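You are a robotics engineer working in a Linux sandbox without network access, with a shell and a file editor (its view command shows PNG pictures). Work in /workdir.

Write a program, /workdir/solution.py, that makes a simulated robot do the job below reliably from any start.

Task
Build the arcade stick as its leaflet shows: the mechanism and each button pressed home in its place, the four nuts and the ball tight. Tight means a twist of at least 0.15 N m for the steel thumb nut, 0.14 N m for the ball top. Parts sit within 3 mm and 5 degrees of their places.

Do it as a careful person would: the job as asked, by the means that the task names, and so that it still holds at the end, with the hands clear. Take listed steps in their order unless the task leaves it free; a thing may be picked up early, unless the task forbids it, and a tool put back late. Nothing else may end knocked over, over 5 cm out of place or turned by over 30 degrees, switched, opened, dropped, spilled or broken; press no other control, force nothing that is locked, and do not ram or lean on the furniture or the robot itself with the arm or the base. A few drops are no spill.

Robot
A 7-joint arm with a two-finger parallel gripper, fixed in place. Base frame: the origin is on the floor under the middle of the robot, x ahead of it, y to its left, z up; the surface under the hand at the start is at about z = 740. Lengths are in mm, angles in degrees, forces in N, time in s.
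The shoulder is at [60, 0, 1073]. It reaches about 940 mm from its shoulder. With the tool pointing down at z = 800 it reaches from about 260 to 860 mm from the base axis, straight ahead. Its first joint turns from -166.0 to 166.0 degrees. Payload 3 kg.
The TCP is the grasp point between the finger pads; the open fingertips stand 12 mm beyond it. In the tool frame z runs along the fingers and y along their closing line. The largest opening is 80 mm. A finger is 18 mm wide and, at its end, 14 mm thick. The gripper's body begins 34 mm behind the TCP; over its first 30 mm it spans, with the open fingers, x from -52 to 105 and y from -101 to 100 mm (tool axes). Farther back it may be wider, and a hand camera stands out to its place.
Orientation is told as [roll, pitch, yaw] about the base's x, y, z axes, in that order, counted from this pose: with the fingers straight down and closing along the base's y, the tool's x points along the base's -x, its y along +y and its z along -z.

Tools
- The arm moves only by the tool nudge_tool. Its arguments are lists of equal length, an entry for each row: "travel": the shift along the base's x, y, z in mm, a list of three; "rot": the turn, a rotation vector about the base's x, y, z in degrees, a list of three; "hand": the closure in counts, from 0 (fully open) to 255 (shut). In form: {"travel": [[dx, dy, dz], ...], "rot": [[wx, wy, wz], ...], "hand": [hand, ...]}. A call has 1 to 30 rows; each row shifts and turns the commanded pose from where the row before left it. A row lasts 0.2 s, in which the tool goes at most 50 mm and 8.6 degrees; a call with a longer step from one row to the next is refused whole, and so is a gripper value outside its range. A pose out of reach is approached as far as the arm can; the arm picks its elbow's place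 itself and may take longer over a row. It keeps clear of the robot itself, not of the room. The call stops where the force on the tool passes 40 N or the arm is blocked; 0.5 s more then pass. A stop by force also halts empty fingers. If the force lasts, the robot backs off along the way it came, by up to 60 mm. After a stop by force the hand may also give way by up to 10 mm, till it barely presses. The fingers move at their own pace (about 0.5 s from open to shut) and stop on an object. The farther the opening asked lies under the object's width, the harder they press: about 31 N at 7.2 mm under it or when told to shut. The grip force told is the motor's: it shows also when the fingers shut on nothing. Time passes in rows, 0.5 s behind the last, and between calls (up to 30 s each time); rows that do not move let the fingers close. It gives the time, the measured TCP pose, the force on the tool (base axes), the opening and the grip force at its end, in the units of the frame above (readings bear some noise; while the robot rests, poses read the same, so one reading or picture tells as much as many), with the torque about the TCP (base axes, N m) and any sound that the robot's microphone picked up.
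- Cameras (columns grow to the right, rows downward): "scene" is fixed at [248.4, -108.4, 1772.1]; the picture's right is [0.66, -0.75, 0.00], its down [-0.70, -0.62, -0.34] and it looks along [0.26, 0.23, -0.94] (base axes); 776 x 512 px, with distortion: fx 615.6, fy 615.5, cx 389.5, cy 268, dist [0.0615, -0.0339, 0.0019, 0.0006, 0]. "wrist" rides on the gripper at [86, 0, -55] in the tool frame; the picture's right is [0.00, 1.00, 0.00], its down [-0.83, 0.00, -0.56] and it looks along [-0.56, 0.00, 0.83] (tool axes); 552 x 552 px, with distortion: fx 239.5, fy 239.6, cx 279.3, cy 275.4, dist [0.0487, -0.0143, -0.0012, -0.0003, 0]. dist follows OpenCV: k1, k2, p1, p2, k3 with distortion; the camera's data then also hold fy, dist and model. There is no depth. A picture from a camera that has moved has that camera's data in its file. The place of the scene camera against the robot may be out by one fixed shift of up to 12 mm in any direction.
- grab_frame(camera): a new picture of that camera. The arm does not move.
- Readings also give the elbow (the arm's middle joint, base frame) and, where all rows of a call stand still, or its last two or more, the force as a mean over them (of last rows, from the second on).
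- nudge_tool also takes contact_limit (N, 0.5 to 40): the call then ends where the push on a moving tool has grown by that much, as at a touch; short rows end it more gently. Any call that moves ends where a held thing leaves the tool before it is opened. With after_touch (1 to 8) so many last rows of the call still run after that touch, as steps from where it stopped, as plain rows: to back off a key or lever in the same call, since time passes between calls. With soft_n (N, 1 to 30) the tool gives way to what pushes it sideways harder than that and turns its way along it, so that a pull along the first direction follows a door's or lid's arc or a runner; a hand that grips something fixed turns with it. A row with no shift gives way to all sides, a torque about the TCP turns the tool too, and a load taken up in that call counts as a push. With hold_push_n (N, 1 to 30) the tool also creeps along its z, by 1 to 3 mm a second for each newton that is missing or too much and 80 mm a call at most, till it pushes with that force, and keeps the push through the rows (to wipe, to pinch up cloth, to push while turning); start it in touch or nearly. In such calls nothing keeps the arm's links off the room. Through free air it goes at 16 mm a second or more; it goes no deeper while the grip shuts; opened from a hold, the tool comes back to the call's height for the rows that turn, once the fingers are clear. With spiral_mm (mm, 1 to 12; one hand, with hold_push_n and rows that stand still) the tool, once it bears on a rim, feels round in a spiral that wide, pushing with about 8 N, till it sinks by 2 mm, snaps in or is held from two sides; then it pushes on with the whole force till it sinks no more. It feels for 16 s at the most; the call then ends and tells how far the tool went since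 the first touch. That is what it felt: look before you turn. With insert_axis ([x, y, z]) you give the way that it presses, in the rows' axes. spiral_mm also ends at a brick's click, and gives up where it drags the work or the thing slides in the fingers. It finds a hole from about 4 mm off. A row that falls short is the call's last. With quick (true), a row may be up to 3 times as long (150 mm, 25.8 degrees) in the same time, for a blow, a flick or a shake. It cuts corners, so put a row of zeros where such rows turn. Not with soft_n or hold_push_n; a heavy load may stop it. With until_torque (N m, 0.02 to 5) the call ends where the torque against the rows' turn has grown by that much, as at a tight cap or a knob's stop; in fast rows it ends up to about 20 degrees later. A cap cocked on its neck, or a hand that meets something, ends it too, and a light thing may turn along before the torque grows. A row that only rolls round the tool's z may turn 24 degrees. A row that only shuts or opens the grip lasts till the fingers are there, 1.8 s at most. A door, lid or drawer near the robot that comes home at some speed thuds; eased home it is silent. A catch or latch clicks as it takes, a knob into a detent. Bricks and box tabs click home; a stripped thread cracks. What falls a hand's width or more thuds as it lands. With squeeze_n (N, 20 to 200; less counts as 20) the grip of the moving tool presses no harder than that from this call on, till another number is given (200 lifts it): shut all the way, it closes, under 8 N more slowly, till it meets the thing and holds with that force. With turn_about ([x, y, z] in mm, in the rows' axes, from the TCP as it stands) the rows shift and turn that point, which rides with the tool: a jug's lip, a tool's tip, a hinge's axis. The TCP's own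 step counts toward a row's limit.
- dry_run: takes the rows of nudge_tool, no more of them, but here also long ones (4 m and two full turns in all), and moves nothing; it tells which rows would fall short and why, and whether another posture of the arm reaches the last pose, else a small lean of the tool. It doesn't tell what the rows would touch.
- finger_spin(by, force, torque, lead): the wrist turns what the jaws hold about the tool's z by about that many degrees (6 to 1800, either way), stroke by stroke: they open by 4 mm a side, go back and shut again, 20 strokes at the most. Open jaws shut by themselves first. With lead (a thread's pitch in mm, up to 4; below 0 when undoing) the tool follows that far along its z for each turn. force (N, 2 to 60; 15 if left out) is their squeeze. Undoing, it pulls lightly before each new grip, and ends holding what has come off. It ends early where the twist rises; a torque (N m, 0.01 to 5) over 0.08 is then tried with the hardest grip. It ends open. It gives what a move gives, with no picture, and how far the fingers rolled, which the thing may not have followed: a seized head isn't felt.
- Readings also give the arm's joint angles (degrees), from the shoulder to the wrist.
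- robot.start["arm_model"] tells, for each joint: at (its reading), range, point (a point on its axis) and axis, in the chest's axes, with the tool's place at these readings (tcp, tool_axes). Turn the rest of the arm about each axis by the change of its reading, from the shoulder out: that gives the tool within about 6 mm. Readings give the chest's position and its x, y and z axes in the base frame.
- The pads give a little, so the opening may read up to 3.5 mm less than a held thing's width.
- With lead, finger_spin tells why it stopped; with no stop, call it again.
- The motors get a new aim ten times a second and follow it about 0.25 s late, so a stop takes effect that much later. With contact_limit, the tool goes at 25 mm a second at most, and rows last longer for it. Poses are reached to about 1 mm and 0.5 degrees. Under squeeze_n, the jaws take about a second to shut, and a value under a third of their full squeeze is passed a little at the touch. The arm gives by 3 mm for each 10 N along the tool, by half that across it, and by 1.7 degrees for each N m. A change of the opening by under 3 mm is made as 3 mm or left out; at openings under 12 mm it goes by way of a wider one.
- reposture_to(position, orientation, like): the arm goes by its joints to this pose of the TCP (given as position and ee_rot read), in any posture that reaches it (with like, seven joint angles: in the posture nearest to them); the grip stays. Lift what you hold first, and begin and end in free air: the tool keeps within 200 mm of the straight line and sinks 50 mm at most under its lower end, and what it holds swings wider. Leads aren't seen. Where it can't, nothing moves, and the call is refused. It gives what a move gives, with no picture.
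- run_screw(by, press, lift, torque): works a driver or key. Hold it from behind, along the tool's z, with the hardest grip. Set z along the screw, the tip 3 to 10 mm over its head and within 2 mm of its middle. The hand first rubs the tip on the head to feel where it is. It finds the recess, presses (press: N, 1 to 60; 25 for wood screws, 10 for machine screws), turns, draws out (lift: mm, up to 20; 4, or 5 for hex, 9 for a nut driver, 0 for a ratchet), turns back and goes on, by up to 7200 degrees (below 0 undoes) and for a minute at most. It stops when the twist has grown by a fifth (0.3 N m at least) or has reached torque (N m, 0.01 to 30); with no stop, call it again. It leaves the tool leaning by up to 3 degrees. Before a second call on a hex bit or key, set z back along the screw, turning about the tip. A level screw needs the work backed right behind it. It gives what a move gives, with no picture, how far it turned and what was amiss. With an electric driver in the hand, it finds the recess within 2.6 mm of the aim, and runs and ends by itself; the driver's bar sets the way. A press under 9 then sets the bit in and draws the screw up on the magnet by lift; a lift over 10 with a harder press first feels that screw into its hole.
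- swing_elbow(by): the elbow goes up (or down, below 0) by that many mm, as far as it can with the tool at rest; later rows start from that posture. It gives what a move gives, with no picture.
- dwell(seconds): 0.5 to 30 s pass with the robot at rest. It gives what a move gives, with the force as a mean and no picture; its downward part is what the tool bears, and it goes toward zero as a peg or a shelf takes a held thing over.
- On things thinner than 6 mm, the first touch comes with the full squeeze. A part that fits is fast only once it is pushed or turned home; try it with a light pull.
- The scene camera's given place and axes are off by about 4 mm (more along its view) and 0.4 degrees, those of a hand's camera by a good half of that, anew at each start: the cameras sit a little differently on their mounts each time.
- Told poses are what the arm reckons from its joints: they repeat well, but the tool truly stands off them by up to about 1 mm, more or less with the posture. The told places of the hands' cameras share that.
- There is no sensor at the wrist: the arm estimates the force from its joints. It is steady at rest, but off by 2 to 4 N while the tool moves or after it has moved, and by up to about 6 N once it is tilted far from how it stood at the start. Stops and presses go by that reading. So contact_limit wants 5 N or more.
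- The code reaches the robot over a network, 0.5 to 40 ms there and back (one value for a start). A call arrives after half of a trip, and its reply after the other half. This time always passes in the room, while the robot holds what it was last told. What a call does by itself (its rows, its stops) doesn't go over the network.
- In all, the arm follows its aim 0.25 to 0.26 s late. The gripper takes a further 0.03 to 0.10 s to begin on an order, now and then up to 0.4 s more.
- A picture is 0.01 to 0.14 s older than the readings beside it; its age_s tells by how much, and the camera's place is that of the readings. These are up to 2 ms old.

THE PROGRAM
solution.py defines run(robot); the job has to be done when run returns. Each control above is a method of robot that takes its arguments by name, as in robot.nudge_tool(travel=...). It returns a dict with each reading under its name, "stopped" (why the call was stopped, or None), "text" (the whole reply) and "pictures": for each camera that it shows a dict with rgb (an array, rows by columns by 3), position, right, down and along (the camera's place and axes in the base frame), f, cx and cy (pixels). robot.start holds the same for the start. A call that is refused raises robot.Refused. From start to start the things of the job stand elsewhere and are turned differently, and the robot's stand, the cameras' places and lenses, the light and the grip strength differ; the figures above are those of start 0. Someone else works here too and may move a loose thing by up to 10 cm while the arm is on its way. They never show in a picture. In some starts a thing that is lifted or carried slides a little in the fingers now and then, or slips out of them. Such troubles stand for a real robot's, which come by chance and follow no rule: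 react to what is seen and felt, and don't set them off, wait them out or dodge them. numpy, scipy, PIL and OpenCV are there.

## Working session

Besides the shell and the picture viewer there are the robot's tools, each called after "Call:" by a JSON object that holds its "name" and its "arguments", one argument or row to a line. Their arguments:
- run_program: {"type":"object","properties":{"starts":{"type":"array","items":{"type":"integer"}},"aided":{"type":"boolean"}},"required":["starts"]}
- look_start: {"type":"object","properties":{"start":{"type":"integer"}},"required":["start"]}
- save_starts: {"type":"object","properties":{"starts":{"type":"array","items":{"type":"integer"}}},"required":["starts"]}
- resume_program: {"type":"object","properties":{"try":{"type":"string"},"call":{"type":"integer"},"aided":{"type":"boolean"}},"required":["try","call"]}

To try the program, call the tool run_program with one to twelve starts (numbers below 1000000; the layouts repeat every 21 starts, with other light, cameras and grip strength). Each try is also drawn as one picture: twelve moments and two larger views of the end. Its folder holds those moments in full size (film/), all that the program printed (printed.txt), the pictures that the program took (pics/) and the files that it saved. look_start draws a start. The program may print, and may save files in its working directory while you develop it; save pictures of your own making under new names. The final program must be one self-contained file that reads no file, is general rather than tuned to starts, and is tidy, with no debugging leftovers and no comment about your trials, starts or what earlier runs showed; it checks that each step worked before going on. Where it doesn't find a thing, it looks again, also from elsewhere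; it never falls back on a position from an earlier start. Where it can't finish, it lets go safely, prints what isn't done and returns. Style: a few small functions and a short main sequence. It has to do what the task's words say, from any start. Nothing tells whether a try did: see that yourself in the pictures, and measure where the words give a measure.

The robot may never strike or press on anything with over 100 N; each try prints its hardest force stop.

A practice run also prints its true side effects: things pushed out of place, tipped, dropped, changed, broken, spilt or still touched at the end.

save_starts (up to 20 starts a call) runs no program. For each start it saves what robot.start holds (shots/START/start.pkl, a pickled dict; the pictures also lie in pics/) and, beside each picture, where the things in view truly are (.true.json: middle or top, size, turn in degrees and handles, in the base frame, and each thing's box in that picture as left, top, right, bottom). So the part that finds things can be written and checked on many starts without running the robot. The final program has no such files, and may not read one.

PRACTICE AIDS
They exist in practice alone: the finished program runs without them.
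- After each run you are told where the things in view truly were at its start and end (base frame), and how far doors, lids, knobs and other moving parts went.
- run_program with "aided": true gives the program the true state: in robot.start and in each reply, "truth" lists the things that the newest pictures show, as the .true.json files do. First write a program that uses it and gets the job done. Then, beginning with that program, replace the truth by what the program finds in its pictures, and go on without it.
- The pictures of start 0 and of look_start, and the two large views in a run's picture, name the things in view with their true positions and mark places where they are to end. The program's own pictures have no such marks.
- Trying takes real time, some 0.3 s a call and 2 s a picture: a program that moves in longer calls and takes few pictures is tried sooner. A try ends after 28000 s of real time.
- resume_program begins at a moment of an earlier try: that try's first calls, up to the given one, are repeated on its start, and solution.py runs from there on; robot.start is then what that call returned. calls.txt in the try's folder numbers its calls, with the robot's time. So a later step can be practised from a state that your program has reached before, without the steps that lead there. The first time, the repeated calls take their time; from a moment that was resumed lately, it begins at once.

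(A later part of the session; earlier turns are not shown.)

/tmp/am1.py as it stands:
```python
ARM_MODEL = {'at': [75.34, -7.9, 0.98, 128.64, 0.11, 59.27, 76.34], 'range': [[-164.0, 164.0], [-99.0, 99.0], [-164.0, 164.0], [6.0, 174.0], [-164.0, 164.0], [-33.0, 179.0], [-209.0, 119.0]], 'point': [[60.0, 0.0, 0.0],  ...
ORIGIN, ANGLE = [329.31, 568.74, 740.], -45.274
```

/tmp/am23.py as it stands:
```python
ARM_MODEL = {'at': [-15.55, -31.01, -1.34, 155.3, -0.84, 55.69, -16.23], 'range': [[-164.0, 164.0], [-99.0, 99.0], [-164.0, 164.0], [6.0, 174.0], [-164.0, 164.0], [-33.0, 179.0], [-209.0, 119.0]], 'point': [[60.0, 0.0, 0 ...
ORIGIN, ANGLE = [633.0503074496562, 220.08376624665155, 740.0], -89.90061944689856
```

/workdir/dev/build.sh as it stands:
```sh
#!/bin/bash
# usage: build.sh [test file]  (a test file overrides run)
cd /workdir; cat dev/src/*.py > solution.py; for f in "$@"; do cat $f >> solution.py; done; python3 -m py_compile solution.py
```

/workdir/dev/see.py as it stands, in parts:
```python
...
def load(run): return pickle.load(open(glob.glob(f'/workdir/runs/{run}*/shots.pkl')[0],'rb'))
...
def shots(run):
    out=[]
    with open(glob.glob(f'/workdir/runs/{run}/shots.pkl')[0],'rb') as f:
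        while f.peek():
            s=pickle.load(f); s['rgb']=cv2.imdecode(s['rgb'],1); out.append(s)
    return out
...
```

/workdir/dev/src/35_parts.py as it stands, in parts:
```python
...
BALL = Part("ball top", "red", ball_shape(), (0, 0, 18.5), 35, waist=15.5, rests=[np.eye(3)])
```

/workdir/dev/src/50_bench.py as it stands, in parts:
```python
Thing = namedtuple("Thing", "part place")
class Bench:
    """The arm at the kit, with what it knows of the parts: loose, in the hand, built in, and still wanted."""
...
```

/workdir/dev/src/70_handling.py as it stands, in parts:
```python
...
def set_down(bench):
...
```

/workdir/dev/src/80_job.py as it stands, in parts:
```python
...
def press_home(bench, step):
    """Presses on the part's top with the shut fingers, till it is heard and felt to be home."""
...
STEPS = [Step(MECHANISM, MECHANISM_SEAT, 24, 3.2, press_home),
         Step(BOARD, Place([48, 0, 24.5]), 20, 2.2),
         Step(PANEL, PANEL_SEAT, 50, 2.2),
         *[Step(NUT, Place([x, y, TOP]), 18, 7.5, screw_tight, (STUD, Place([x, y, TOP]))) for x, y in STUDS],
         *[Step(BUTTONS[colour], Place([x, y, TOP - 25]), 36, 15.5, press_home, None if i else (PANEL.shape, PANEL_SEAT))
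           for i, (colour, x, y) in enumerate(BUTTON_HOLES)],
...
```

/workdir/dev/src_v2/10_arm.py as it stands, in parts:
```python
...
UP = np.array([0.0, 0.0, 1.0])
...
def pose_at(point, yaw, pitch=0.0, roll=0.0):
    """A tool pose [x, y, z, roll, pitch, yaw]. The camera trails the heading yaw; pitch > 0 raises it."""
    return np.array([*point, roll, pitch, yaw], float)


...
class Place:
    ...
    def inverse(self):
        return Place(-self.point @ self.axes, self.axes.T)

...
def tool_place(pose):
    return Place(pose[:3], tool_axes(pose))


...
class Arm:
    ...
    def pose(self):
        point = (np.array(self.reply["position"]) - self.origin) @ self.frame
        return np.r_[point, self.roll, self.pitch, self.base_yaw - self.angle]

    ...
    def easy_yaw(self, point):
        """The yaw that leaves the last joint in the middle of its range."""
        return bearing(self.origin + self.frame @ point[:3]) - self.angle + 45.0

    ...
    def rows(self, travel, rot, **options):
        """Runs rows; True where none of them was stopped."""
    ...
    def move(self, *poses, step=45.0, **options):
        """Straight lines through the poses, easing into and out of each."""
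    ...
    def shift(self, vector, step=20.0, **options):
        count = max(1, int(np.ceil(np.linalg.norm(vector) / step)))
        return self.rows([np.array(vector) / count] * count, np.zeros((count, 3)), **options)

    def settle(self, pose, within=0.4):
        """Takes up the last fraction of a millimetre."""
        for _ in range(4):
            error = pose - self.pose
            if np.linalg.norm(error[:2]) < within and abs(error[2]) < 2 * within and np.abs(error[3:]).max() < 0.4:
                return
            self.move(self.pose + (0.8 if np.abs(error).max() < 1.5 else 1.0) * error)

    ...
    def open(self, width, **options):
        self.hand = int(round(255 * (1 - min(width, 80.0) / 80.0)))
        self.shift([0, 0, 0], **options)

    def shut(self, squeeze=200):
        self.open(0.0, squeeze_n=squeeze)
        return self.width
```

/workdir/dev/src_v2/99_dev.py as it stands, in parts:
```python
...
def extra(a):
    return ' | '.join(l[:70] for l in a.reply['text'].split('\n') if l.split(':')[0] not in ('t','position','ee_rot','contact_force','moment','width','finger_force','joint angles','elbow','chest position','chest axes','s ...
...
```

Call:
{"name": "resume_program", "arguments": {
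  "try": "031_start23",
  "call": 979,
  "aided": true
}}

```text
start 23: the program ran to its end; ended at 2641 s after 206 calls; force stops 1, the hardest at 40 N; side effects: as ball is still touched; picture: runs/037_start23/film.png
truly, at the start (base frame, mm): encoder board middle [495.0, 555.0, 769.0], turned -90.0 degrees; control panel middle [667.0, 518.0, 777.0], turned -90.0 degrees; shaft sleeve middle [463.0, 285.0, 771.0], turned 90.0 degrees; dust washer middle [520.0, -50.0, 764.0], turned -90.0 degrees; joystick mechanism middle [477.0, 350.0, 775.0], turned -60.0 degrees; ball top middle [755.0, -187.0, 767.0], turned 24.0 degrees; steel thumb nut middle [506.0, 282.0, 756.0], turned 177.0 degrees; steel thumb nut middle [490.0, 248.0, 756.0], turned -90.0 degrees; steel thumb nut middle [490.0, 192.0, 756.0], turned -90.0 degrees; steel thumb nut middle [522.0, 121.0, 756.0], turned -83.0 degrees; arcade button middle [627.0, -104.0, 770.0], turned -90.0 degrees; arcade button middle [764.0, 8.0, 768.0], turned 135.0 degrees; arcade button middle [693.0, -168.0, 770.0], turned -90.0 degrees; arcade button middle [591.0, -32.0, 768.0], turned 66.0 degrees; arcade button middle [693.0, -40.0, 770.0], turned -90.0 degrees; arcade button middle [442.0, 184.0, 768.0], turned -103.0 degrees
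truly, at the end (base frame, mm): control panel middle [634.0, 220.0, 805.0], turned -90.0 degrees; shaft sleeve middle [629.0, 290.0, 816.0], turned 93.0 degrees; dust washer middle [629.0, 290.0, 808.0], turned -13.0 degrees; ball top middle [629.0, 290.0, 855.0], turned 69.0 degrees; steel thumb nut middle [705.0, 336.0, 812.0], turned -74.0 degrees; steel thumb nut middle [704.0, 104.0, 812.0], turned 80.0 degrees; steel thumb nut middle [563.0, 336.0, 812.0], turned 115.0 degrees; steel thumb nut middle [562.0, 104.0, 812.0], turned 77.0 degrees; arcade button middle [644.0, 214.0, 799.0], turned -60.0 degrees; arcade button middle [652.0, 176.0, 799.0], turned -166.0 degrees; arcade button middle [648.0, 138.0, 799.0], turned -59.0 degrees; arcade button middle [604.0, 214.0, 799.0], turned 78.0 degrees; arcade button middle [612.0, 176.0, 799.0], turned -75.0 degrees; arcade button middle [608.0, 138.0, 799.0], turned -87.0 degrees; start button middle [692.0, 220.0, 799.0], turned -44.0 degrees; start button middle [692.0, 182.0, 799.0], turned -75.0 degrees
 high [-68.9  -5.9 116.5   1.4  -0.1] F [-3.5  3.4 -3.3] 
 onto [-70.6  -3.3 143.1   0.   -0.1] F [-1.5 -1.2 -0.3] stopped in row 6: the force on the tool changed by
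   truth [('shaf', [630.0, 290.0, 816.0], 0), ('joys', [629.0, 290.0, 802.0], 0), ('ball', [630.0, 290.0, 855.0], 0)]
round 1
 straight 24 [-71.3  -2.8 141.9   1.   -0. ] F [ 2.8 -6.1 23.1] 
 straight 33 [-71.1  -3.  141.9   1.6   0. ] F [-0.8 -1.3 33.7] 
   truth [('shaf', [630.0, 290.0, 815.0], 0), ('joys', [629.0, 290.0, 801.0], 0), ('ball', [629.0, 290.0, 853.0], 0)]
 pull 3.3 [ 0.4 -2.2 -0.5] 
 straight 22 [-70.   -3.3 114.2   0.2   0.1] F [ 1.1 -1.9 22.7] 
 straight 30 [-70.   -3.3 114.1   0.6   0.1] F [-1.2  1.2 30.2] 
 high [-68.4  -5.7 115.9   0.9   0.4] F [-3.5  2.6 -2.8] 
 onto [-70.3  -3.1 143.4  -0.1   0. ] F [ 1.4 -0.8  2.1] stopped in row 6: the force on the tool changed by
   truth [('shaf', [630.0, 290.0, 816.0], 0), ('joys', [630.0, 290.0, 802.0], 0), ('ball', [630.0, 290.0, 855.0], 0)]
round 2
 soft 22 [-71.8  -2.  142.6   0.4  -0.4] F [ 1.  -2.9 22.8] 
 soft 30 [-70.7  -3.  141.8   0.7  -0.6] F [-0.4 -2.1 29.7] 
 straight 24 [-70.7  -3.3 141.8   0.9  -0.8] F [ 1.1  0.1 25.2] 
 straight 33 [-70.7  -3.3 141.8   1.1  -0.8] F [ 2.2 -0.9 34.2] 
   truth [('shaf', [629.0, 290.0, 815.0], 0), ('joys', [629.0, 290.0, 801.0], 0), ('ball', [629.0, 290.0, 853.0], 0)]
 pull 3.1 [ 1.1 -2.6 -1.3] 
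 straight 22 [-70.1  -4.5 114.2   0.4  -0.4] F [ 0.2 -2.6 22.4] 
 straight 30 [-70.3  -4.3 114.    0.8  -0.2] F [-0.9 -1.  29.7] 
 high [-69.9  -7.8 116.1   1.2  -0.1] F [-1.9  2.6 -3.1] 
 onto [-70.1  -3.8 143.    0.   -0.2] F [ 0.1 -1.6  1. ] stopped in row 5: the force on the tool changed by
   truth [('shaf', [629.0, 290.0, 816.0], 0), ('joys', [630.0, 290.0, 802.0], 0), ('ball', [630.0, 290.0, 855.0], 0)]
round 3
 straight 24 [-70.4  -3.7 141.8   0.5  -0.2] F [ 3.3 -3.1 22.9] 
 straight 33 [-70.3  -3.8 141.7   0.9  -0.2] F [ 2.3 -2.  32.3] 
   truth [('shaf', [629.0, 290.0, 815.0], 0), ('joys', [629.0, 290.0, 801.0], 0), ('ball', [629.0, 290.0, 853.0], 0)]
 pull 2.7 [ 0.8 -0.7 -2.7] 
 straight 22 [-69.3  -3.7 114.9   0.1   0.1] F [ 0.7 -3.  21.8] 
 straight 30 [-70.1  -3.4 114.    0.4   0.1] F [-0.8  0.1 30. ] 
 high [-69.5  -5.9 116.1   0.8   0.1] F [-3.7  3.6 -2.9] 
 onto [-70.4  -3.5 143.2  -0.2  -0.2] F [ 0.1 -2.8  2.1] stopped in row 6: the force on the tool changed by
   truth [('shaf', [629.0, 290.0, 816.0], 0), ('joys', [629.0, 290.0, 802.0], 0), ('ball', [629.0, 290.0, 855.0], 0)]
```

```bash
cd /workdir; for d in runs/02[0-9]_start*; do if grep -q "pop" $d/log.txt 2>/dev/null; then echo "== $d"; awk '/^step/{s=$2} /pop/{p=1} p&&/heard|push|spin/{print s": "$0}' $d/log.txt | cut -c1-150 | head -14; fi; done; sed -n '783,792p' runs/031_start23/calls.log | cut -c1-170
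```

```text
== runs/020_start0
16:    push [-71.5   0.2  79.4] [0.2, 2.7, 8.3] the tool went since the first touch: [2.3, 0.6, 0.0] | heard: pop
== runs/025_start19
17:    ~ finger_spin ['heard: pop']
17:    spin [-69.3  -3.9 116.8] heard: pop | fingers rolled: 1070.0 | strokes: 7 | stopped: it has come off its thread and is still held
17:    ~ nudge_tool ['heard: snap']
17:    ~ finger_spin ['heard: pop']
17:    last [-69.9  -4.  114.8] heard: pop | fingers rolled: 0.0 | strokes: 1 | stopped: it has come off its thread and is still held
17:    ~ nudge_tool ['heard: snap']
17:    spin [-70.   -4.5 117.2] fingers rolled: 352.0 | strokes: 4 | stopped: the twist at the wrist rose to the torque asked for
== runs/027_start10
17:    ~ nudge_tool ['heard: pop']
17:    ~ nudge_tool ['heard: snap']
17:    spin 1800 [-69.8  -4.  114.4] fingers rolled: 1070.0 | strokes: 7
17:    spin 1800 [-70.   -3.8 118. ] fingers rolled: 312.0 | strokes: 4 | stopped: the twist at the wrist rose to the torque asked for
17:    spin 400 [-70.2  -3.9 118. ] fingers rolled: 1.0 | strokes: 2 | stopped: the twist at the wrist rose to the torque asked for
17:    spin 120 [-70.1  -4.2 114.8] fingers rolled: 1.0 | strokes: 2 | stopped: it has come off its thread and is still held
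17:    spin 1800 [-70.2  -4.2 117.6] fingers rolled: 0.0 | strokes: 2 | stopped: the twist at the wrist rose to the torque asked for
17:    spin 400 [-70.1  -4.1 117.1] fingers rolled: 0.0 | strokes: 2 | stopped: the twist at the wrist rose to the torque asked for
17:    spin 120 [-70.3  -4.  114.9] fingers rolled: 1.0 | strokes: 2 | stopped: it has come off its thread and is still held
17:    spin 1800 [-70.5  -4.2 117.7] fingers rolled: 2.0 | strokes: 2 | stopped: the twist at the wrist rose to the torque asked for
17:    spin 400 [-70.3  -3.9 117.7] fingers rolled: 0.0 | strokes: 2 | stopped: the twist at the wrist rose to the torque asked for
17:    ~ finger_spin ['heard: pop']
17:    spin 120 [-70.5  -4.4 115.3] heard: pop | fingers rolled: 1.0 | strokes: 1 | stopped: it has come off its thread and is still held
17:    push [-69.8  -3.5 141.8] [-9.4, -3.6, 22.4] 
== runs/027_start14
17:    ~ finger_spin ['heard: pop']
17:    spin 120 [-69.6  -3.9 115.6] heard: pop | fingers rolled: 1.0 | strokes: 2 | stopped: it has come off its thread and is still held
17:    push [-70.5  -3.8 141.5] [-4.8, -5.6, 23.6] 
17:    push [-70.5  -3.8 141.5] [-5.5, -6.1, 30.5] 
17:    spin 1800 [-69.4  -3.5 117.7] fingers rolled: 2.0 | strokes: 2 | stopped: the twist at the wrist rose to the torque asked for
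17:    spin 400 [-69.3  -3.5 117.2] fingers rolled: 2.0 | strokes: 2 | stopped: the twist at the wrist rose to the torque asked for
17:    spin 120 [-69.1  -3.2 114.5] fingers rolled: 3.0 | strokes: 2 | stopped: the twist at the wrist rose to the torque asked for
== runs/027_start18
17:    ~ finger_spin ['heard: pop']
17:    spin 1800 [-69.2  -4.3 117.5] heard: pop | fingers rolled: 446.0 | strokes: 4 | stopped: it has come off its thread and is still held
17:    ~ nudge_tool ['heard: snap']
17:    spin 1800 [-70.   -3.9 116.6] fingers rolled: 970.0 | strokes: 6
17:    spin 1800 [-69.7  -3.9 118. ] fingers rolled: 2.0 | strokes: 2 | stopped: the twist at the wrist rose to the torque asked for
17:    spin 400 [-69.7  -3.9 118. ] fingers rolled: 1.0 | strokes: 2 | stopped: the twist at the wrist rose to the torque asked for
17:    spin 120 [-69.2  -4.1 115.3] fingers rolled: 2.0 | strokes: 2 | stopped: the twist at the wrist rose to the torque asked for
== runs/027_start7
17:    ~ finger_spin ['heard: pop']
17:    spin 120 [-69.7  -4.  114.8] heard: pop | fingers rolled: 1.0 | strokes: 2 | stopped: it has come off its thread and is still held
17:    push [-70.5  -4.2 142.1] [-3.2, -7.4, 21.8] 
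17:    push [-70.6  -4.1 142. ] [-5.1, -10.7, 31.5] 
17:    spin 1800 [-70.9  -3.9 117.6] fingers rolled: 2.0 | strokes: 2 | stopped: the twist at the wrist rose to the torque asked for
17:    spin 400 [-71.   -4.  117.4] fingers rolled: 3.0 | strokes: 2 | stopped: the twist at the wrist rose to the torque asked for
17:    spin 120 [-71.2  -4.  115.4] fingers rolled: 2.0 | strokes: 2 | stopped: the twist at the wrist rose to the torque asked for
== runs/027_start8
17:    ~ nudge_tool ['heard: pop']
17:    ~ nudge_tool ['heard: snap']
17:    spin 1800 [-70.5  -3.7 116.2] fingers rolled: 1060.0 | strokes: 7
17:    spin 1800 [-69.9  -3.9 118.6] fingers rolled: 364.0 | strokes: 5 | stopped: the twist at the wrist rose to the torque asked for
17:    spin 400 [-70.   -3.7 118.4] fingers rolled: 1.0 | strokes: 2 | stopped: the twist at the wrist rose to the torque asked for
17:    spin 120 [-69.7  -3.8 115.1] fingers rolled: 11.0 | strokes: 2 | stopped: the twist at the wrist rose to the torque asked for
943 2320.5 nudge 1 {'squeeze_n': 200} [-69.9  -4.5 156.7] [0.3, -0.2, 75.0] w 46.9 F [ 1.  -1.6  0.4] M [0.29, -0.11, -0.19] 
944 2321.4 nudge 2  [-70.1  -3.4 158.2] [0.1, 0.2, 75.0] w 46.9 F [-0.1 -0.9 -0.9] M [0.23, -0.05, -0.28] 
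945 2324.3 nudge 12 {'contact_limit': 8} [-70.3  -3.7 117.8] [-0.3, 0.1, 75.0] w 46.9 F [-0.7 -1.1  0.2] M [0.12, -0.02, 0.0] 
946 2325.1 nudge 1  [-68.6  -3.5 117.9] [-0.1, -0.4, 75.0] w 46.9 F [ 0.8 -2.  -1. ] M [0.34, -0.19, 0.0] 
947 2325.8 nudge 1  [-70.3  -4.9 118.3] [0.2, 0.3, 75.0] w 46.9 F [-0.1 -0.7  0.2] M [0.29, 0.04, -0.2] 
948 2326.5 nudge 1  [-70.6  -4.1 118.1] [0.2, 0.3, 75.0] w 46.9 F [-1.1 -0.3  0.2] M [0.2, 0.07, -0.22] 
949 2327.2 nudge 1  [-69.6  -4.2 118.1] [-0.1, -0.4, 75.0] w 46.9 F [ 0.3 -2.5 -0.3] M [0.27, -0.16, -0.17] 
950 2327.9 nudge 1  [-69.8  -4.3 118.1] [-0.3, 0.1, 75.0] w 46.9 F [-0.  -1.6 -1. ] M [0.21, -0.13, -0.2] 
951 2393.1 finge 0 {'by': 1800, 'force': 15, 'torque': 0.15, 'lead': 1.0} [-70.2  -4.3 115.4] [-0.4, 0.3, -105.8] w 51.5 F [ 1.7 -1.9  0.6] M [0.25, -0.18, -0.23] 
952 2393.8 nudge 1 {'squeeze_n': 200} [-70.2  -4.3 115.4] [-0.4, 0.3, -105.8] w 47.5 F [ 1.7 -1.9  0.6] M [0.24, -0.18, -0.22] 
```

```bash
cd /workdir; python3 - <<'E'
import pickle
for st_ in (23,30,17,26):
    f=open(f'/workdir/runs/031_start{st_}/shots.pkl','rb'); last=None; out=[]
    try:
        while 1:
            s=pickle.load(f)
            T={t['name'][:4]:t for t in s['truth'] or []}
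            if 'joys' in T and 'plyw' in T or 'joys' in T and 'cont' in T:
                m=T['joys']; c=T.get('cont')
                k=(m['centre'],m['yaw'],m['tilt'],m['foot_top_z'], c and (c['centre'],c['yaw']))
                if k!=last and int(s['tag'] if s['tag'].isdigit() else 0)>=14: print(st_,s['call'],s['tag'],k)
                last=k
    except EOFError: pass
E
head -12 runs/037_start23/printed.txt | cut -c1-170
```

```text
23 986 17 ([630.0, 290.0, 802.0], 90.0, 0, [760.0, 844.0], ([634.0, 220.0, 805.0], -90.0))
30 844 16 ([313.0, 580.0, 802.0], 135.0, 0, [760.0, 844.0], ([366.0, 533.0, 805.0], -45.0))
30 950 17 ([313.0, 580.0, 802.0], 135.0, 0, [760.0, 844.0], ([366.0, 534.0, 805.0], -45.0))
30 1017 17 ([313.0, 581.0, 802.0], 135.0, 0, [760.0, 844.0], ([366.0, 534.0, 805.0], -45.0))
30 1088 17 ([313.0, 580.0, 801.0], 135.0, 0, [759.0, 843.0], ([366.0, 534.0, 805.0], -45.0))
30 1154 17 ([313.0, 581.0, 802.0], 135.0, 0, [760.0, 844.0], ([366.0, 534.0, 805.0], -45.0))
30 1223 17 ([314.0, 581.0, 802.0], 135.0, 0, [760.0, 844.0], ([366.0, 534.0, 805.0], -45.0))
30 1303 17 ([313.0, 581.0, 801.0], 135.0, 0, [759.0, 843.0], ([367.0, 534.0, 805.0], -45.0))
26 930 17 ([344.0, 544.0, 801.0], 135.0, 0, [759.0, 843.0], ([396.0, 497.0, 805.0], -45.0))
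start [-70.5  -3.7 143.4   0.3   0.1] F [ 0.9 -0.4  2.1] stopped in row 9: the force on the tool changed by
   truth [('shaf', [629.0, 290.0, 816.0], 0), ('joys', [629.0, 290.0, 802.0], 0), ('ball', [629.0, 290.0, 855.0], 0)]
round 0
 soft 22 [-71.   -3.9 142.    1.3  -0.4] F [ 2.7 -0.4 17.7] 
 soft 30 [-71.   -3.9 142.    1.3  -0.4] F [ 1.1 -1.8 30.1] 
 straight 24 [-71.2  -3.4 142.    0.7  -0.1] F [ 1.8 -2.3 24.1] 
 straight 33 [-71.1  -3.4 142.    1.1  -0.1] F [ 0.4 -0.8 31.8] 
   truth [('shaf', [629.0, 290.0, 815.0], 0), ('joys', [629.0, 290.0, 801.0], 0), ('ball', [629.0, 290.0, 853.0], 0)]
 pull 3.5 [ 0.1 -2.3 -2.2] 
 straight 22 [-70.2  -3.7 114.6   0.7  -0.1] F [ 1.1  0.5 21.1] 
 straight 30 [-70.3  -3.7 114.5   1.1  -0.1] F [ 1.4 -0.2 30.1] 
 high [-68.9  -5.9 116.5   1.4  -0.1] F [-3.5  3.4 -3.3] 
```

```bash
cd /workdir; cat > /tmp/e10.py <<'E'
def setup(robot):
    robot.start.setdefault('arm_model', ARM_MODEL)
    b = Bench(robot); a = b.arm; a.origin, a.angle = np.array(ORIGIN), ANGLE; a.hand = 255
    b.built = [Thing(s.part, s.seat) for s in STEPS[:-1]]; b.wanted = [BALL]
    return b, a
def F(a): return np.array(a.reply['contact_force']) @ a.frame
def s(a, tag=''):
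    print(tag, a.pose[[0,1,2,5]], 'F', F(a), extra(a)[:90])
def truth(robot):
    print('   truth', [(t['name'][:4], t['centre'], t['yaw']) for t in robot.grab_frame(camera='wrist')['truth'] if t['name'][:4] in ('ball', 'joys')])
def run(robot):
    b, a = setup(robot)
    a.shift(15 * UP); a.open(47); mid = a.easy_yaw(np.array([-70, -4, 0])); z = 116.0
    a.move(pose_at([-70, -4, 150], mid - 130)); a.move(pose_at([-70, -4, z], mid - 130), step=6)
    for k in range(6):
        a.settle(pose_at([-70, -4, z], mid - 130)); a.shut()
        a.rows([[0, 0, 0.06]] * 12, [[0, 0, 22]] * 12); z += 0.73; s(a, 'undo'); truth(robot)
        if k < 5: a.open(47); a.rows(np.zeros((12, 3)), [[0, 0, -22]] * 12)
    a.shift(16 * UP, step=2, contact_limit=6); s(a, 'lift'); truth(robot)
    b.held = Thing(BALL, tool_place(pose_at([0, 0, 18.5], 0)).inverse()); b.taken_at = a.pose
    set_down(b)
    try: press_home(b, STEPS[0])
    except Failed as e: print(e)
    print(a.clip); truth(robot)
    # pop it on purpose with the bare shaft, and press again
    for k in range(2):
        a.open(25); a.move(pose_at([-70, -4, 112], a.pose[5]), step=6); a.shut(); a.shift([0, 2, 0], step=0.5); s(a, 'side'); a.shift([0, -2, 4], step=1); s(a, 'up'); a.open(25); a.shift(25 * UP); s(a, 'off'); truth(robot)
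        try: press_home(b, STEPS[0])
        except Failed as e: print(e)
        print(a.clip); truth(robot)
E
dev/build.sh /tmp/am23.py /tmp/e10.py
```

```text
(no output)
```

Call:
{"name": "resume_program", "arguments": {
  "try": "031_start23",
  "call": 979,
  "aided": true
}}

```text
start 23: the program crashed; ended at 2531 s after 53 calls; force stops 0; side effects: as ball is still touched; picture: runs/038_start23/film.png
truly, at the start (base frame, mm): encoder board middle [495.0, 555.0, 769.0], turned -90.0 degrees; control panel middle [667.0, 518.0, 777.0], turned -90.0 degrees; shaft sleeve middle [463.0, 285.0, 771.0], turned 90.0 degrees; dust washer middle [520.0, -50.0, 764.0], turned -90.0 degrees; joystick mechanism middle [477.0, 350.0, 775.0], turned -60.0 degrees; ball top middle [755.0, -187.0, 767.0], turned 24.0 degrees; steel thumb nut middle [506.0, 282.0, 756.0], turned 177.0 degrees; steel thumb nut middle [490.0, 248.0, 756.0], turned -90.0 degrees; steel thumb nut middle [490.0, 192.0, 756.0], turned -90.0 degrees; steel thumb nut middle [522.0, 121.0, 756.0], turned -83.0 degrees; arcade button middle [627.0, -104.0, 770.0], turned -90.0 degrees; arcade button middle [764.0, 8.0, 768.0], turned 135.0 degrees; arcade button middle [693.0, -168.0, 770.0], turned -90.0 degrees; arcade button middle [591.0, -32.0, 768.0], turned 66.0 degrees; arcade button middle [693.0, -40.0, 770.0], turned -90.0 degrees; arcade button middle [442.0, 184.0, 768.0], turned -103.0 degrees
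truly, at the end (base frame, mm): control panel middle [634.0, 220.0, 805.0], turned -90.0 degrees; shaft sleeve middle [629.0, 290.0, 816.0], turned 91.0 degrees; dust washer middle [629.0, 290.0, 808.0], turned -15.0 degrees; joystick mechanism middle [629.0, 290.0, 802.0], turned 90.0 degrees; ball top middle [483.0, 299.0, 782.0], turned 9.0 degrees; steel thumb nut middle [705.0, 336.0, 812.0], turned -74.0 degrees; steel thumb nut middle [704.0, 104.0, 812.0], turned 80.0 degrees; steel thumb nut middle [562.0, 104.0, 812.0], turned 77.0 degrees; arcade button middle [644.0, 214.0, 799.0], turned -60.0 degrees; arcade button middle [652.0, 176.0, 799.0], turned -166.0 degrees; arcade button middle [648.0, 138.0, 799.0], turned -59.0 degrees; arcade button middle [604.0, 214.0, 799.0], turned 78.0 degrees; arcade button middle [612.0, 176.0, 799.0], turned -75.0 degrees; arcade button middle [608.0, 138.0, 799.0], turned -87.0 degrees; start button middle [692.0, 220.0, 799.0], turned -44.0 degrees; start button middle [692.0, 182.0, 799.0], turned -75.0 degrees
undo [-70.2  -3.8 116.8 294. ] F [ 0.1 -0.8  0.1] 
   truth [('ball', [629.0, 290.0, 855.0], -27.0)]
undo [-70.1  -4.2 117.  293.6] F [-2.1 -0.3 -1.2] 
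   truth [('ball', [629.0, 290.0, 856.0], -124.0)]
undo [-70.1  -4.  118.4 293.8] F [-1.8  0.7  0.4] 
   truth [('ball', [629.0, 290.0, 857.0], 140.0)]
undo [-70.   -3.7 119.  294.2] F [ 0.2 -1.  -1.6] 
   truth [('joys', [629.0, 290.0, 802.0], 90.0), ('ball', [629.0, 290.0, 857.0], 44.0)]
undo [-70.3  -3.7 120.3 293.9] F [-0.1  0.5 -0.9] 
   truth [('joys', [629.0, 290.0, 802.0], 90.0), ('ball', [629.0, 290.0, 858.0], -52.0)]
undo [-69.7  -4.6 120.3 293.7] F [-0.3 -1.5 -0.8] 
   truth [('joys', [629.0, 290.0, 802.0], 90.0), ('ball', [629.0, 290.0, 859.0], -147.0)]
lift [-70.   -4.3 137.1 293.5] F [-0.2  0.1 -0.9] 
   truth [('joys', [629.0, 290.0, 802.0], 90.0), ('ball', [629.0, 290.0, 876.0], -147.0)]
Traceback (most recent call last):
  File "solution.py", line 1581, in run
    set_down(b)
    ~~~~~~~~^^^
  File "solution.py", line 1294, in set_down
    if not has_slid(bench):
           ~~~~~~~~^^^^^^^
  File "solution.py", line 1217, in has_slid
    note_held(bench, f'held {unmoved:.2f} {"SLID" * int(slid)}', match, place, seen)
    ~~~~~~~~~^^^^^^^^^^^^^^^^^^^^^^^^^^^^^^^^^^^^^^^^^^^^^^^^^^^^^^^^^^^^^^^^^^^^^^^
  File "solution.py", line 1555, in note_held
    t = min(bench.robot.truth, key=lambda t: np.linalg.norm(t['centre'] - want))
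TypeError: 'function' object is not iterable
```

```bash
cd /workdir; echo "def note_held(*a): pass" >> /tmp/e10.py; sed -i "s/s(a, 'undo'); truth(robot)/pass/" /tmp/e10.py; dev/build.sh /tmp/am23.py /tmp/e10.py
```

```text
(no output)
```

Call:
{"name": "resume_program", "arguments": {
  "try": "031_start23",
  "call": 979,
  "aided": true
}}

```text
start 23: the program ran to its end; ended at 2575 s after 82 calls; force stops 0; side effects: none; picture: runs/039_start23/film.png
truly, at the start (base frame, mm): encoder board middle [495.0, 555.0, 769.0], turned -90.0 degrees; control panel middle [667.0, 518.0, 777.0], turned -90.0 degrees; shaft sleeve middle [463.0, 285.0, 771.0], turned 90.0 degrees; dust washer middle [520.0, -50.0, 764.0], turned -90.0 degrees; joystick mechanism middle [477.0, 350.0, 775.0], turned -60.0 degrees; ball top middle [755.0, -187.0, 767.0], turned 24.0 degrees; steel thumb nut middle [506.0, 282.0, 756.0], turned 177.0 degrees; steel thumb nut middle [490.0, 248.0, 756.0], turned -90.0 degrees; steel thumb nut middle [490.0, 192.0, 756.0], turned -90.0 degrees; steel thumb nut middle [522.0, 121.0, 756.0], turned -83.0 degrees; arcade button middle [627.0, -104.0, 770.0], turned -90.0 degrees; arcade button middle [764.0, 8.0, 768.0], turned 135.0 degrees; arcade button middle [693.0, -168.0, 770.0], turned -90.0 degrees; arcade button middle [591.0, -32.0, 768.0], turned 66.0 degrees; arcade button middle [693.0, -40.0, 770.0], turned -90.0 degrees; arcade button middle [442.0, 184.0, 768.0], turned -103.0 degrees
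truly, at the end (base frame, mm): control panel middle [633.0, 220.0, 805.0], turned -90.0 degrees; shaft sleeve middle [630.0, 290.0, 815.0], turned 92.0 degrees; dust washer middle [630.0, 290.0, 808.0], turned -15.0 degrees; joystick mechanism middle [629.0, 290.0, 801.0], turned 90.0 degrees; ball top middle [482.0, 300.0, 767.0], turned 9.0 degrees; steel thumb nut middle [704.0, 336.0, 812.0], turned -74.0 degrees; steel thumb nut middle [704.0, 104.0, 812.0], turned 80.0 degrees; steel thumb nut middle [562.0, 336.0, 812.0], turned 115.0 degrees; steel thumb nut middle [562.0, 104.0, 812.0], turned 77.0 degrees; arcade button middle [643.0, 214.0, 799.0], turned -60.0 degrees; arcade button middle [652.0, 177.0, 799.0], turned -166.0 degrees; arcade button middle [648.0, 139.0, 799.0], turned -59.0 degrees; arcade button middle [603.0, 214.0, 799.0], turned 78.0 degrees; arcade button middle [612.0, 176.0, 799.0], turned -75.0 degrees; arcade button middle [608.0, 138.0, 799.0], turned -87.0 degrees; start button middle [691.0, 221.0, 799.0], turned -44.0 degrees
lift [-70.   -4.  137.  294.1] F [-0.9  0.1 -1.8] 
   truth [('joys', [629.0, 290.0, 802.0], 90.0), ('ball', [629.0, 290.0, 876.0], -147.0)]
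snap
   truth [('joys', [630.0, 290.0, 801.0], 90.0), ('ball', [482.0, 300.0, 767.0], 9.0)]
side [-69.5  -3.7 112.3 159.6] F [ 0.9 -3.   0.8] 
up [-69.3  -4.5 115.8 159.5] F [ 3.5 -0.9 -1.4] heard: pop
off [-69.9  -4.7 140.8 159.6] F [-0.3 -1.1  0.9] 
   truth [('joys', [629.0, 290.0, 802.0], 90.0), ('ball', [482.0, 300.0, 767.0], 9.0)]
snap
   truth [('joys', [630.0, 290.0, 801.0], 90.0), ('ball', [482.0, 300.0, 767.0], 9.0)]
side [-70.   -3.  112.3 159.6] F [ 2.3 -5.1  1.2] 
up [-69.9  -4.  115.4 159.5] F [-1.4 -1.7 -0.7] 
off [-69.6  -3.9 141.4 159.5] F [-0.4 -0.9 -1.5] 
   truth [('joys', [629.0, 290.0, 802.0], 90.0), ('ball', [482.0, 300.0, 767.0], 9.0)]
snap
   truth [('joys', [629.0, 290.0, 801.0], 90.0), ('ball', [482.0, 300.0, 767.0], 9.0)]
```

```bash
cd /workdir
grep -h "~ grab" runs/0*/log.txt | sort | uniq -c; cat > /tmp/e11.py <<'E'
def setup(robot):
    robot.start.setdefault('arm_model', ARM_MODEL)
    b = Bench(robot); a = b.arm; a.origin, a.angle = np.array(ORIGIN), ANGLE; a.hand = int(255*(1-32/80))
    return b, a
def nut(robot):
    return [(t['yaw'] % 360, t['centre'][:2]) for t in robot.grab_frame(camera='wrist')['truth'] if 'nut' in t['name'] and t['centre'][2] > 800]
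def run(robot):
    b, a = setup(robot)
    M = lambda: a.reply['moment'][2]
    for d, still, push in ((2, 0, 0), (2, 2, 0), (1, 0, 0), (0.5, 0, 0), (1, 0, 7), (0.5, 0, 7)):
        out, Fs = [], []
        for k in range(10):
            if a.pose[5] < 100 or k == 0: a.move(pose_at([-116, -71, 85.5], 220))
            a.settle(pose_at([-116, -71, 85.5 if push else 83], a.pose[5])); a.shut(200)
            if push: a.shift(-push * UP, step=2)
            a.rows(np.zeros((12 + still, 3)), [[0, 0, -d]] * 12 + [[0, 0, 0]] * still); m = M(); Fs.append(a.reply['contact_force']); z = a.pose[2]
            if push: a.shift(push * UP)
            a.open(32, squeeze_n=200); out.append(round(m - M(), 2))
        print(d, still, push, out, 'mean', round(np.mean(out), 3), np.mean(Fs, 0), round(z, 1), nut(robot))
E
dev/build.sh /tmp/am1.py /tmp/e11.py
```

```text
(no output)
```

Call:
{"name": "resume_program", "arguments": {
  "try": "031_start1",
  "call": 222,
  "aided": true
}}

```text
start 1: the program ran to its end; ended at 983 s after 340 calls; force stops 0; side effects: none; picture: runs/040_start1/film.png
truly, at the start (base frame, mm): encoder board middle [-7.0, 707.0, 769.0], turned -45.0 degrees; control panel middle [141.0, 803.0, 777.0], turned -45.0 degrees; shaft sleeve middle [427.0, 361.0, 771.0], turned -174.0 degrees; dust washer middle [438.0, 297.0, 764.0], turned -45.0 degrees; joystick mechanism middle [76.0, 601.0, 775.0], turned 44.0 degrees; ball top middle [385.0, 275.0, 767.0], turned -48.0 degrees; steel thumb nut middle [197.0, 536.0, 756.0], turned 90.0 degrees; steel thumb nut middle [206.0, 486.0, 756.0], turned -45.0 degrees; steel thumb nut middle [266.0, 471.0, 756.0], turned 24.0 degrees; steel thumb nut middle [286.0, 407.0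, 756.0], turned -45.0 degrees; arcade button middle [552.0, 334.0, 770.0], turned -45.0 degrees; arcade button middle [631.0, 458.0, 768.0], turned -102.0 degrees; arcade button middle [644.0, 336.0, 770.0], turned -45.0 degrees; arcade button middle [507.0, 380.0, 770.0], turned -45.0 degrees; arcade button middle [554.0, 426.0, 770.0], turned -45.0 degrees; arcade button middle [257.0, 360.0, 768.0], turned 53.0 degrees
truly, at the end (base frame, mm): encoder board middle [362.0, 536.0, 770.0], turned 135.0 degrees; control panel middle [329.0, 570.0, 805.0], turned -45.0 degrees; shaft sleeve middle [427.0, 361.0, 771.0], turned -174.0 degrees; dust washer middle [438.0, 298.0, 764.0], turned -45.0 degrees; joystick mechanism middle [276.0, 616.0, 801.0], turned 135.0 degrees; ball top middle [385.0, 276.0, 767.0], turned -48.0 degrees; steel thumb nut middle [197.0, 537.0, 756.0], turned 90.0 degrees; steel thumb nut middle [196.0, 601.0, 812.0], turned 151.0 degrees; steel thumb nut middle [266.0, 472.0, 756.0], turned 24.0 degrees; steel thumb nut middle [286.0, 408.0, 756.0], turned -45.0 degrees; arcade button middle [552.0, 335.0, 770.0], turned -45.0 degrees; arcade button middle [631.0, 459.0, 768.0], turned -102.0 degrees; arcade button middle [644.0, 336.0, 770.0], turned -45.0 degrees; arcade button middle [507.0, 380.0, 770.0], turned -45.0 degrees; arcade button middle [554.0, 427.0, 770.0], turned -45.0 degrees; arcade button middle [257.0, 361.0, 768.0], turned 53.0 degrees
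2 0 0 [0.15, 0.15, 0.1, 0.04, 0.09, 0.07, 0.05, 0.23, 0.16, 0.18] mean 0.122 [-0.1 -1.5  1.4] 83.1 [(163.0, [197.0, 601.0])]
2 2 0 [0.07, 0.13, 0.08, 0.14, 0.08, 0.01, 0.04, 0.05, 0.06, 0.11] mean 0.077 [ 0.2 -0.1  1. ] 83.5 [(158.0, [196.0, 601.0])]
1 0 0 [0.13, 0.08, 0.14, 0.1, 0.17, 0.0, 0.15, 0.04, 0.13, 0.11] mean 0.105 [-0.2 -0.9  1.3] 82.2 [(155.0, [196.0, 601.0])]
0.5 0 0 [0.03, 0.15, 0.25, 0.08, 0.04, 0.21, 0.13, 0.03, 0.14, 0.33] mean 0.139 [-0.6 -0.9  1.2] 83.2 [(153.0, [196.0, 601.0])]
1 0 7 [0.37, 0.01, 0.04, 0.09, 0.27, 0.19, 0.12, 0.06, 0.28, 0.13] mean 0.156 [-1.  -4.2 12.3] 83.9 [(151.0, [196.0, 601.0])]
0.5 0 7 [0.17, 0.09, 0.24, 0.1, 0.07, 0.11, 0.13, 0.08, 0.09, 0.32] mean 0.14 [-1.5 -4.4 13.3] 83.9 [(151.0, [196.0, 601.0])]
```

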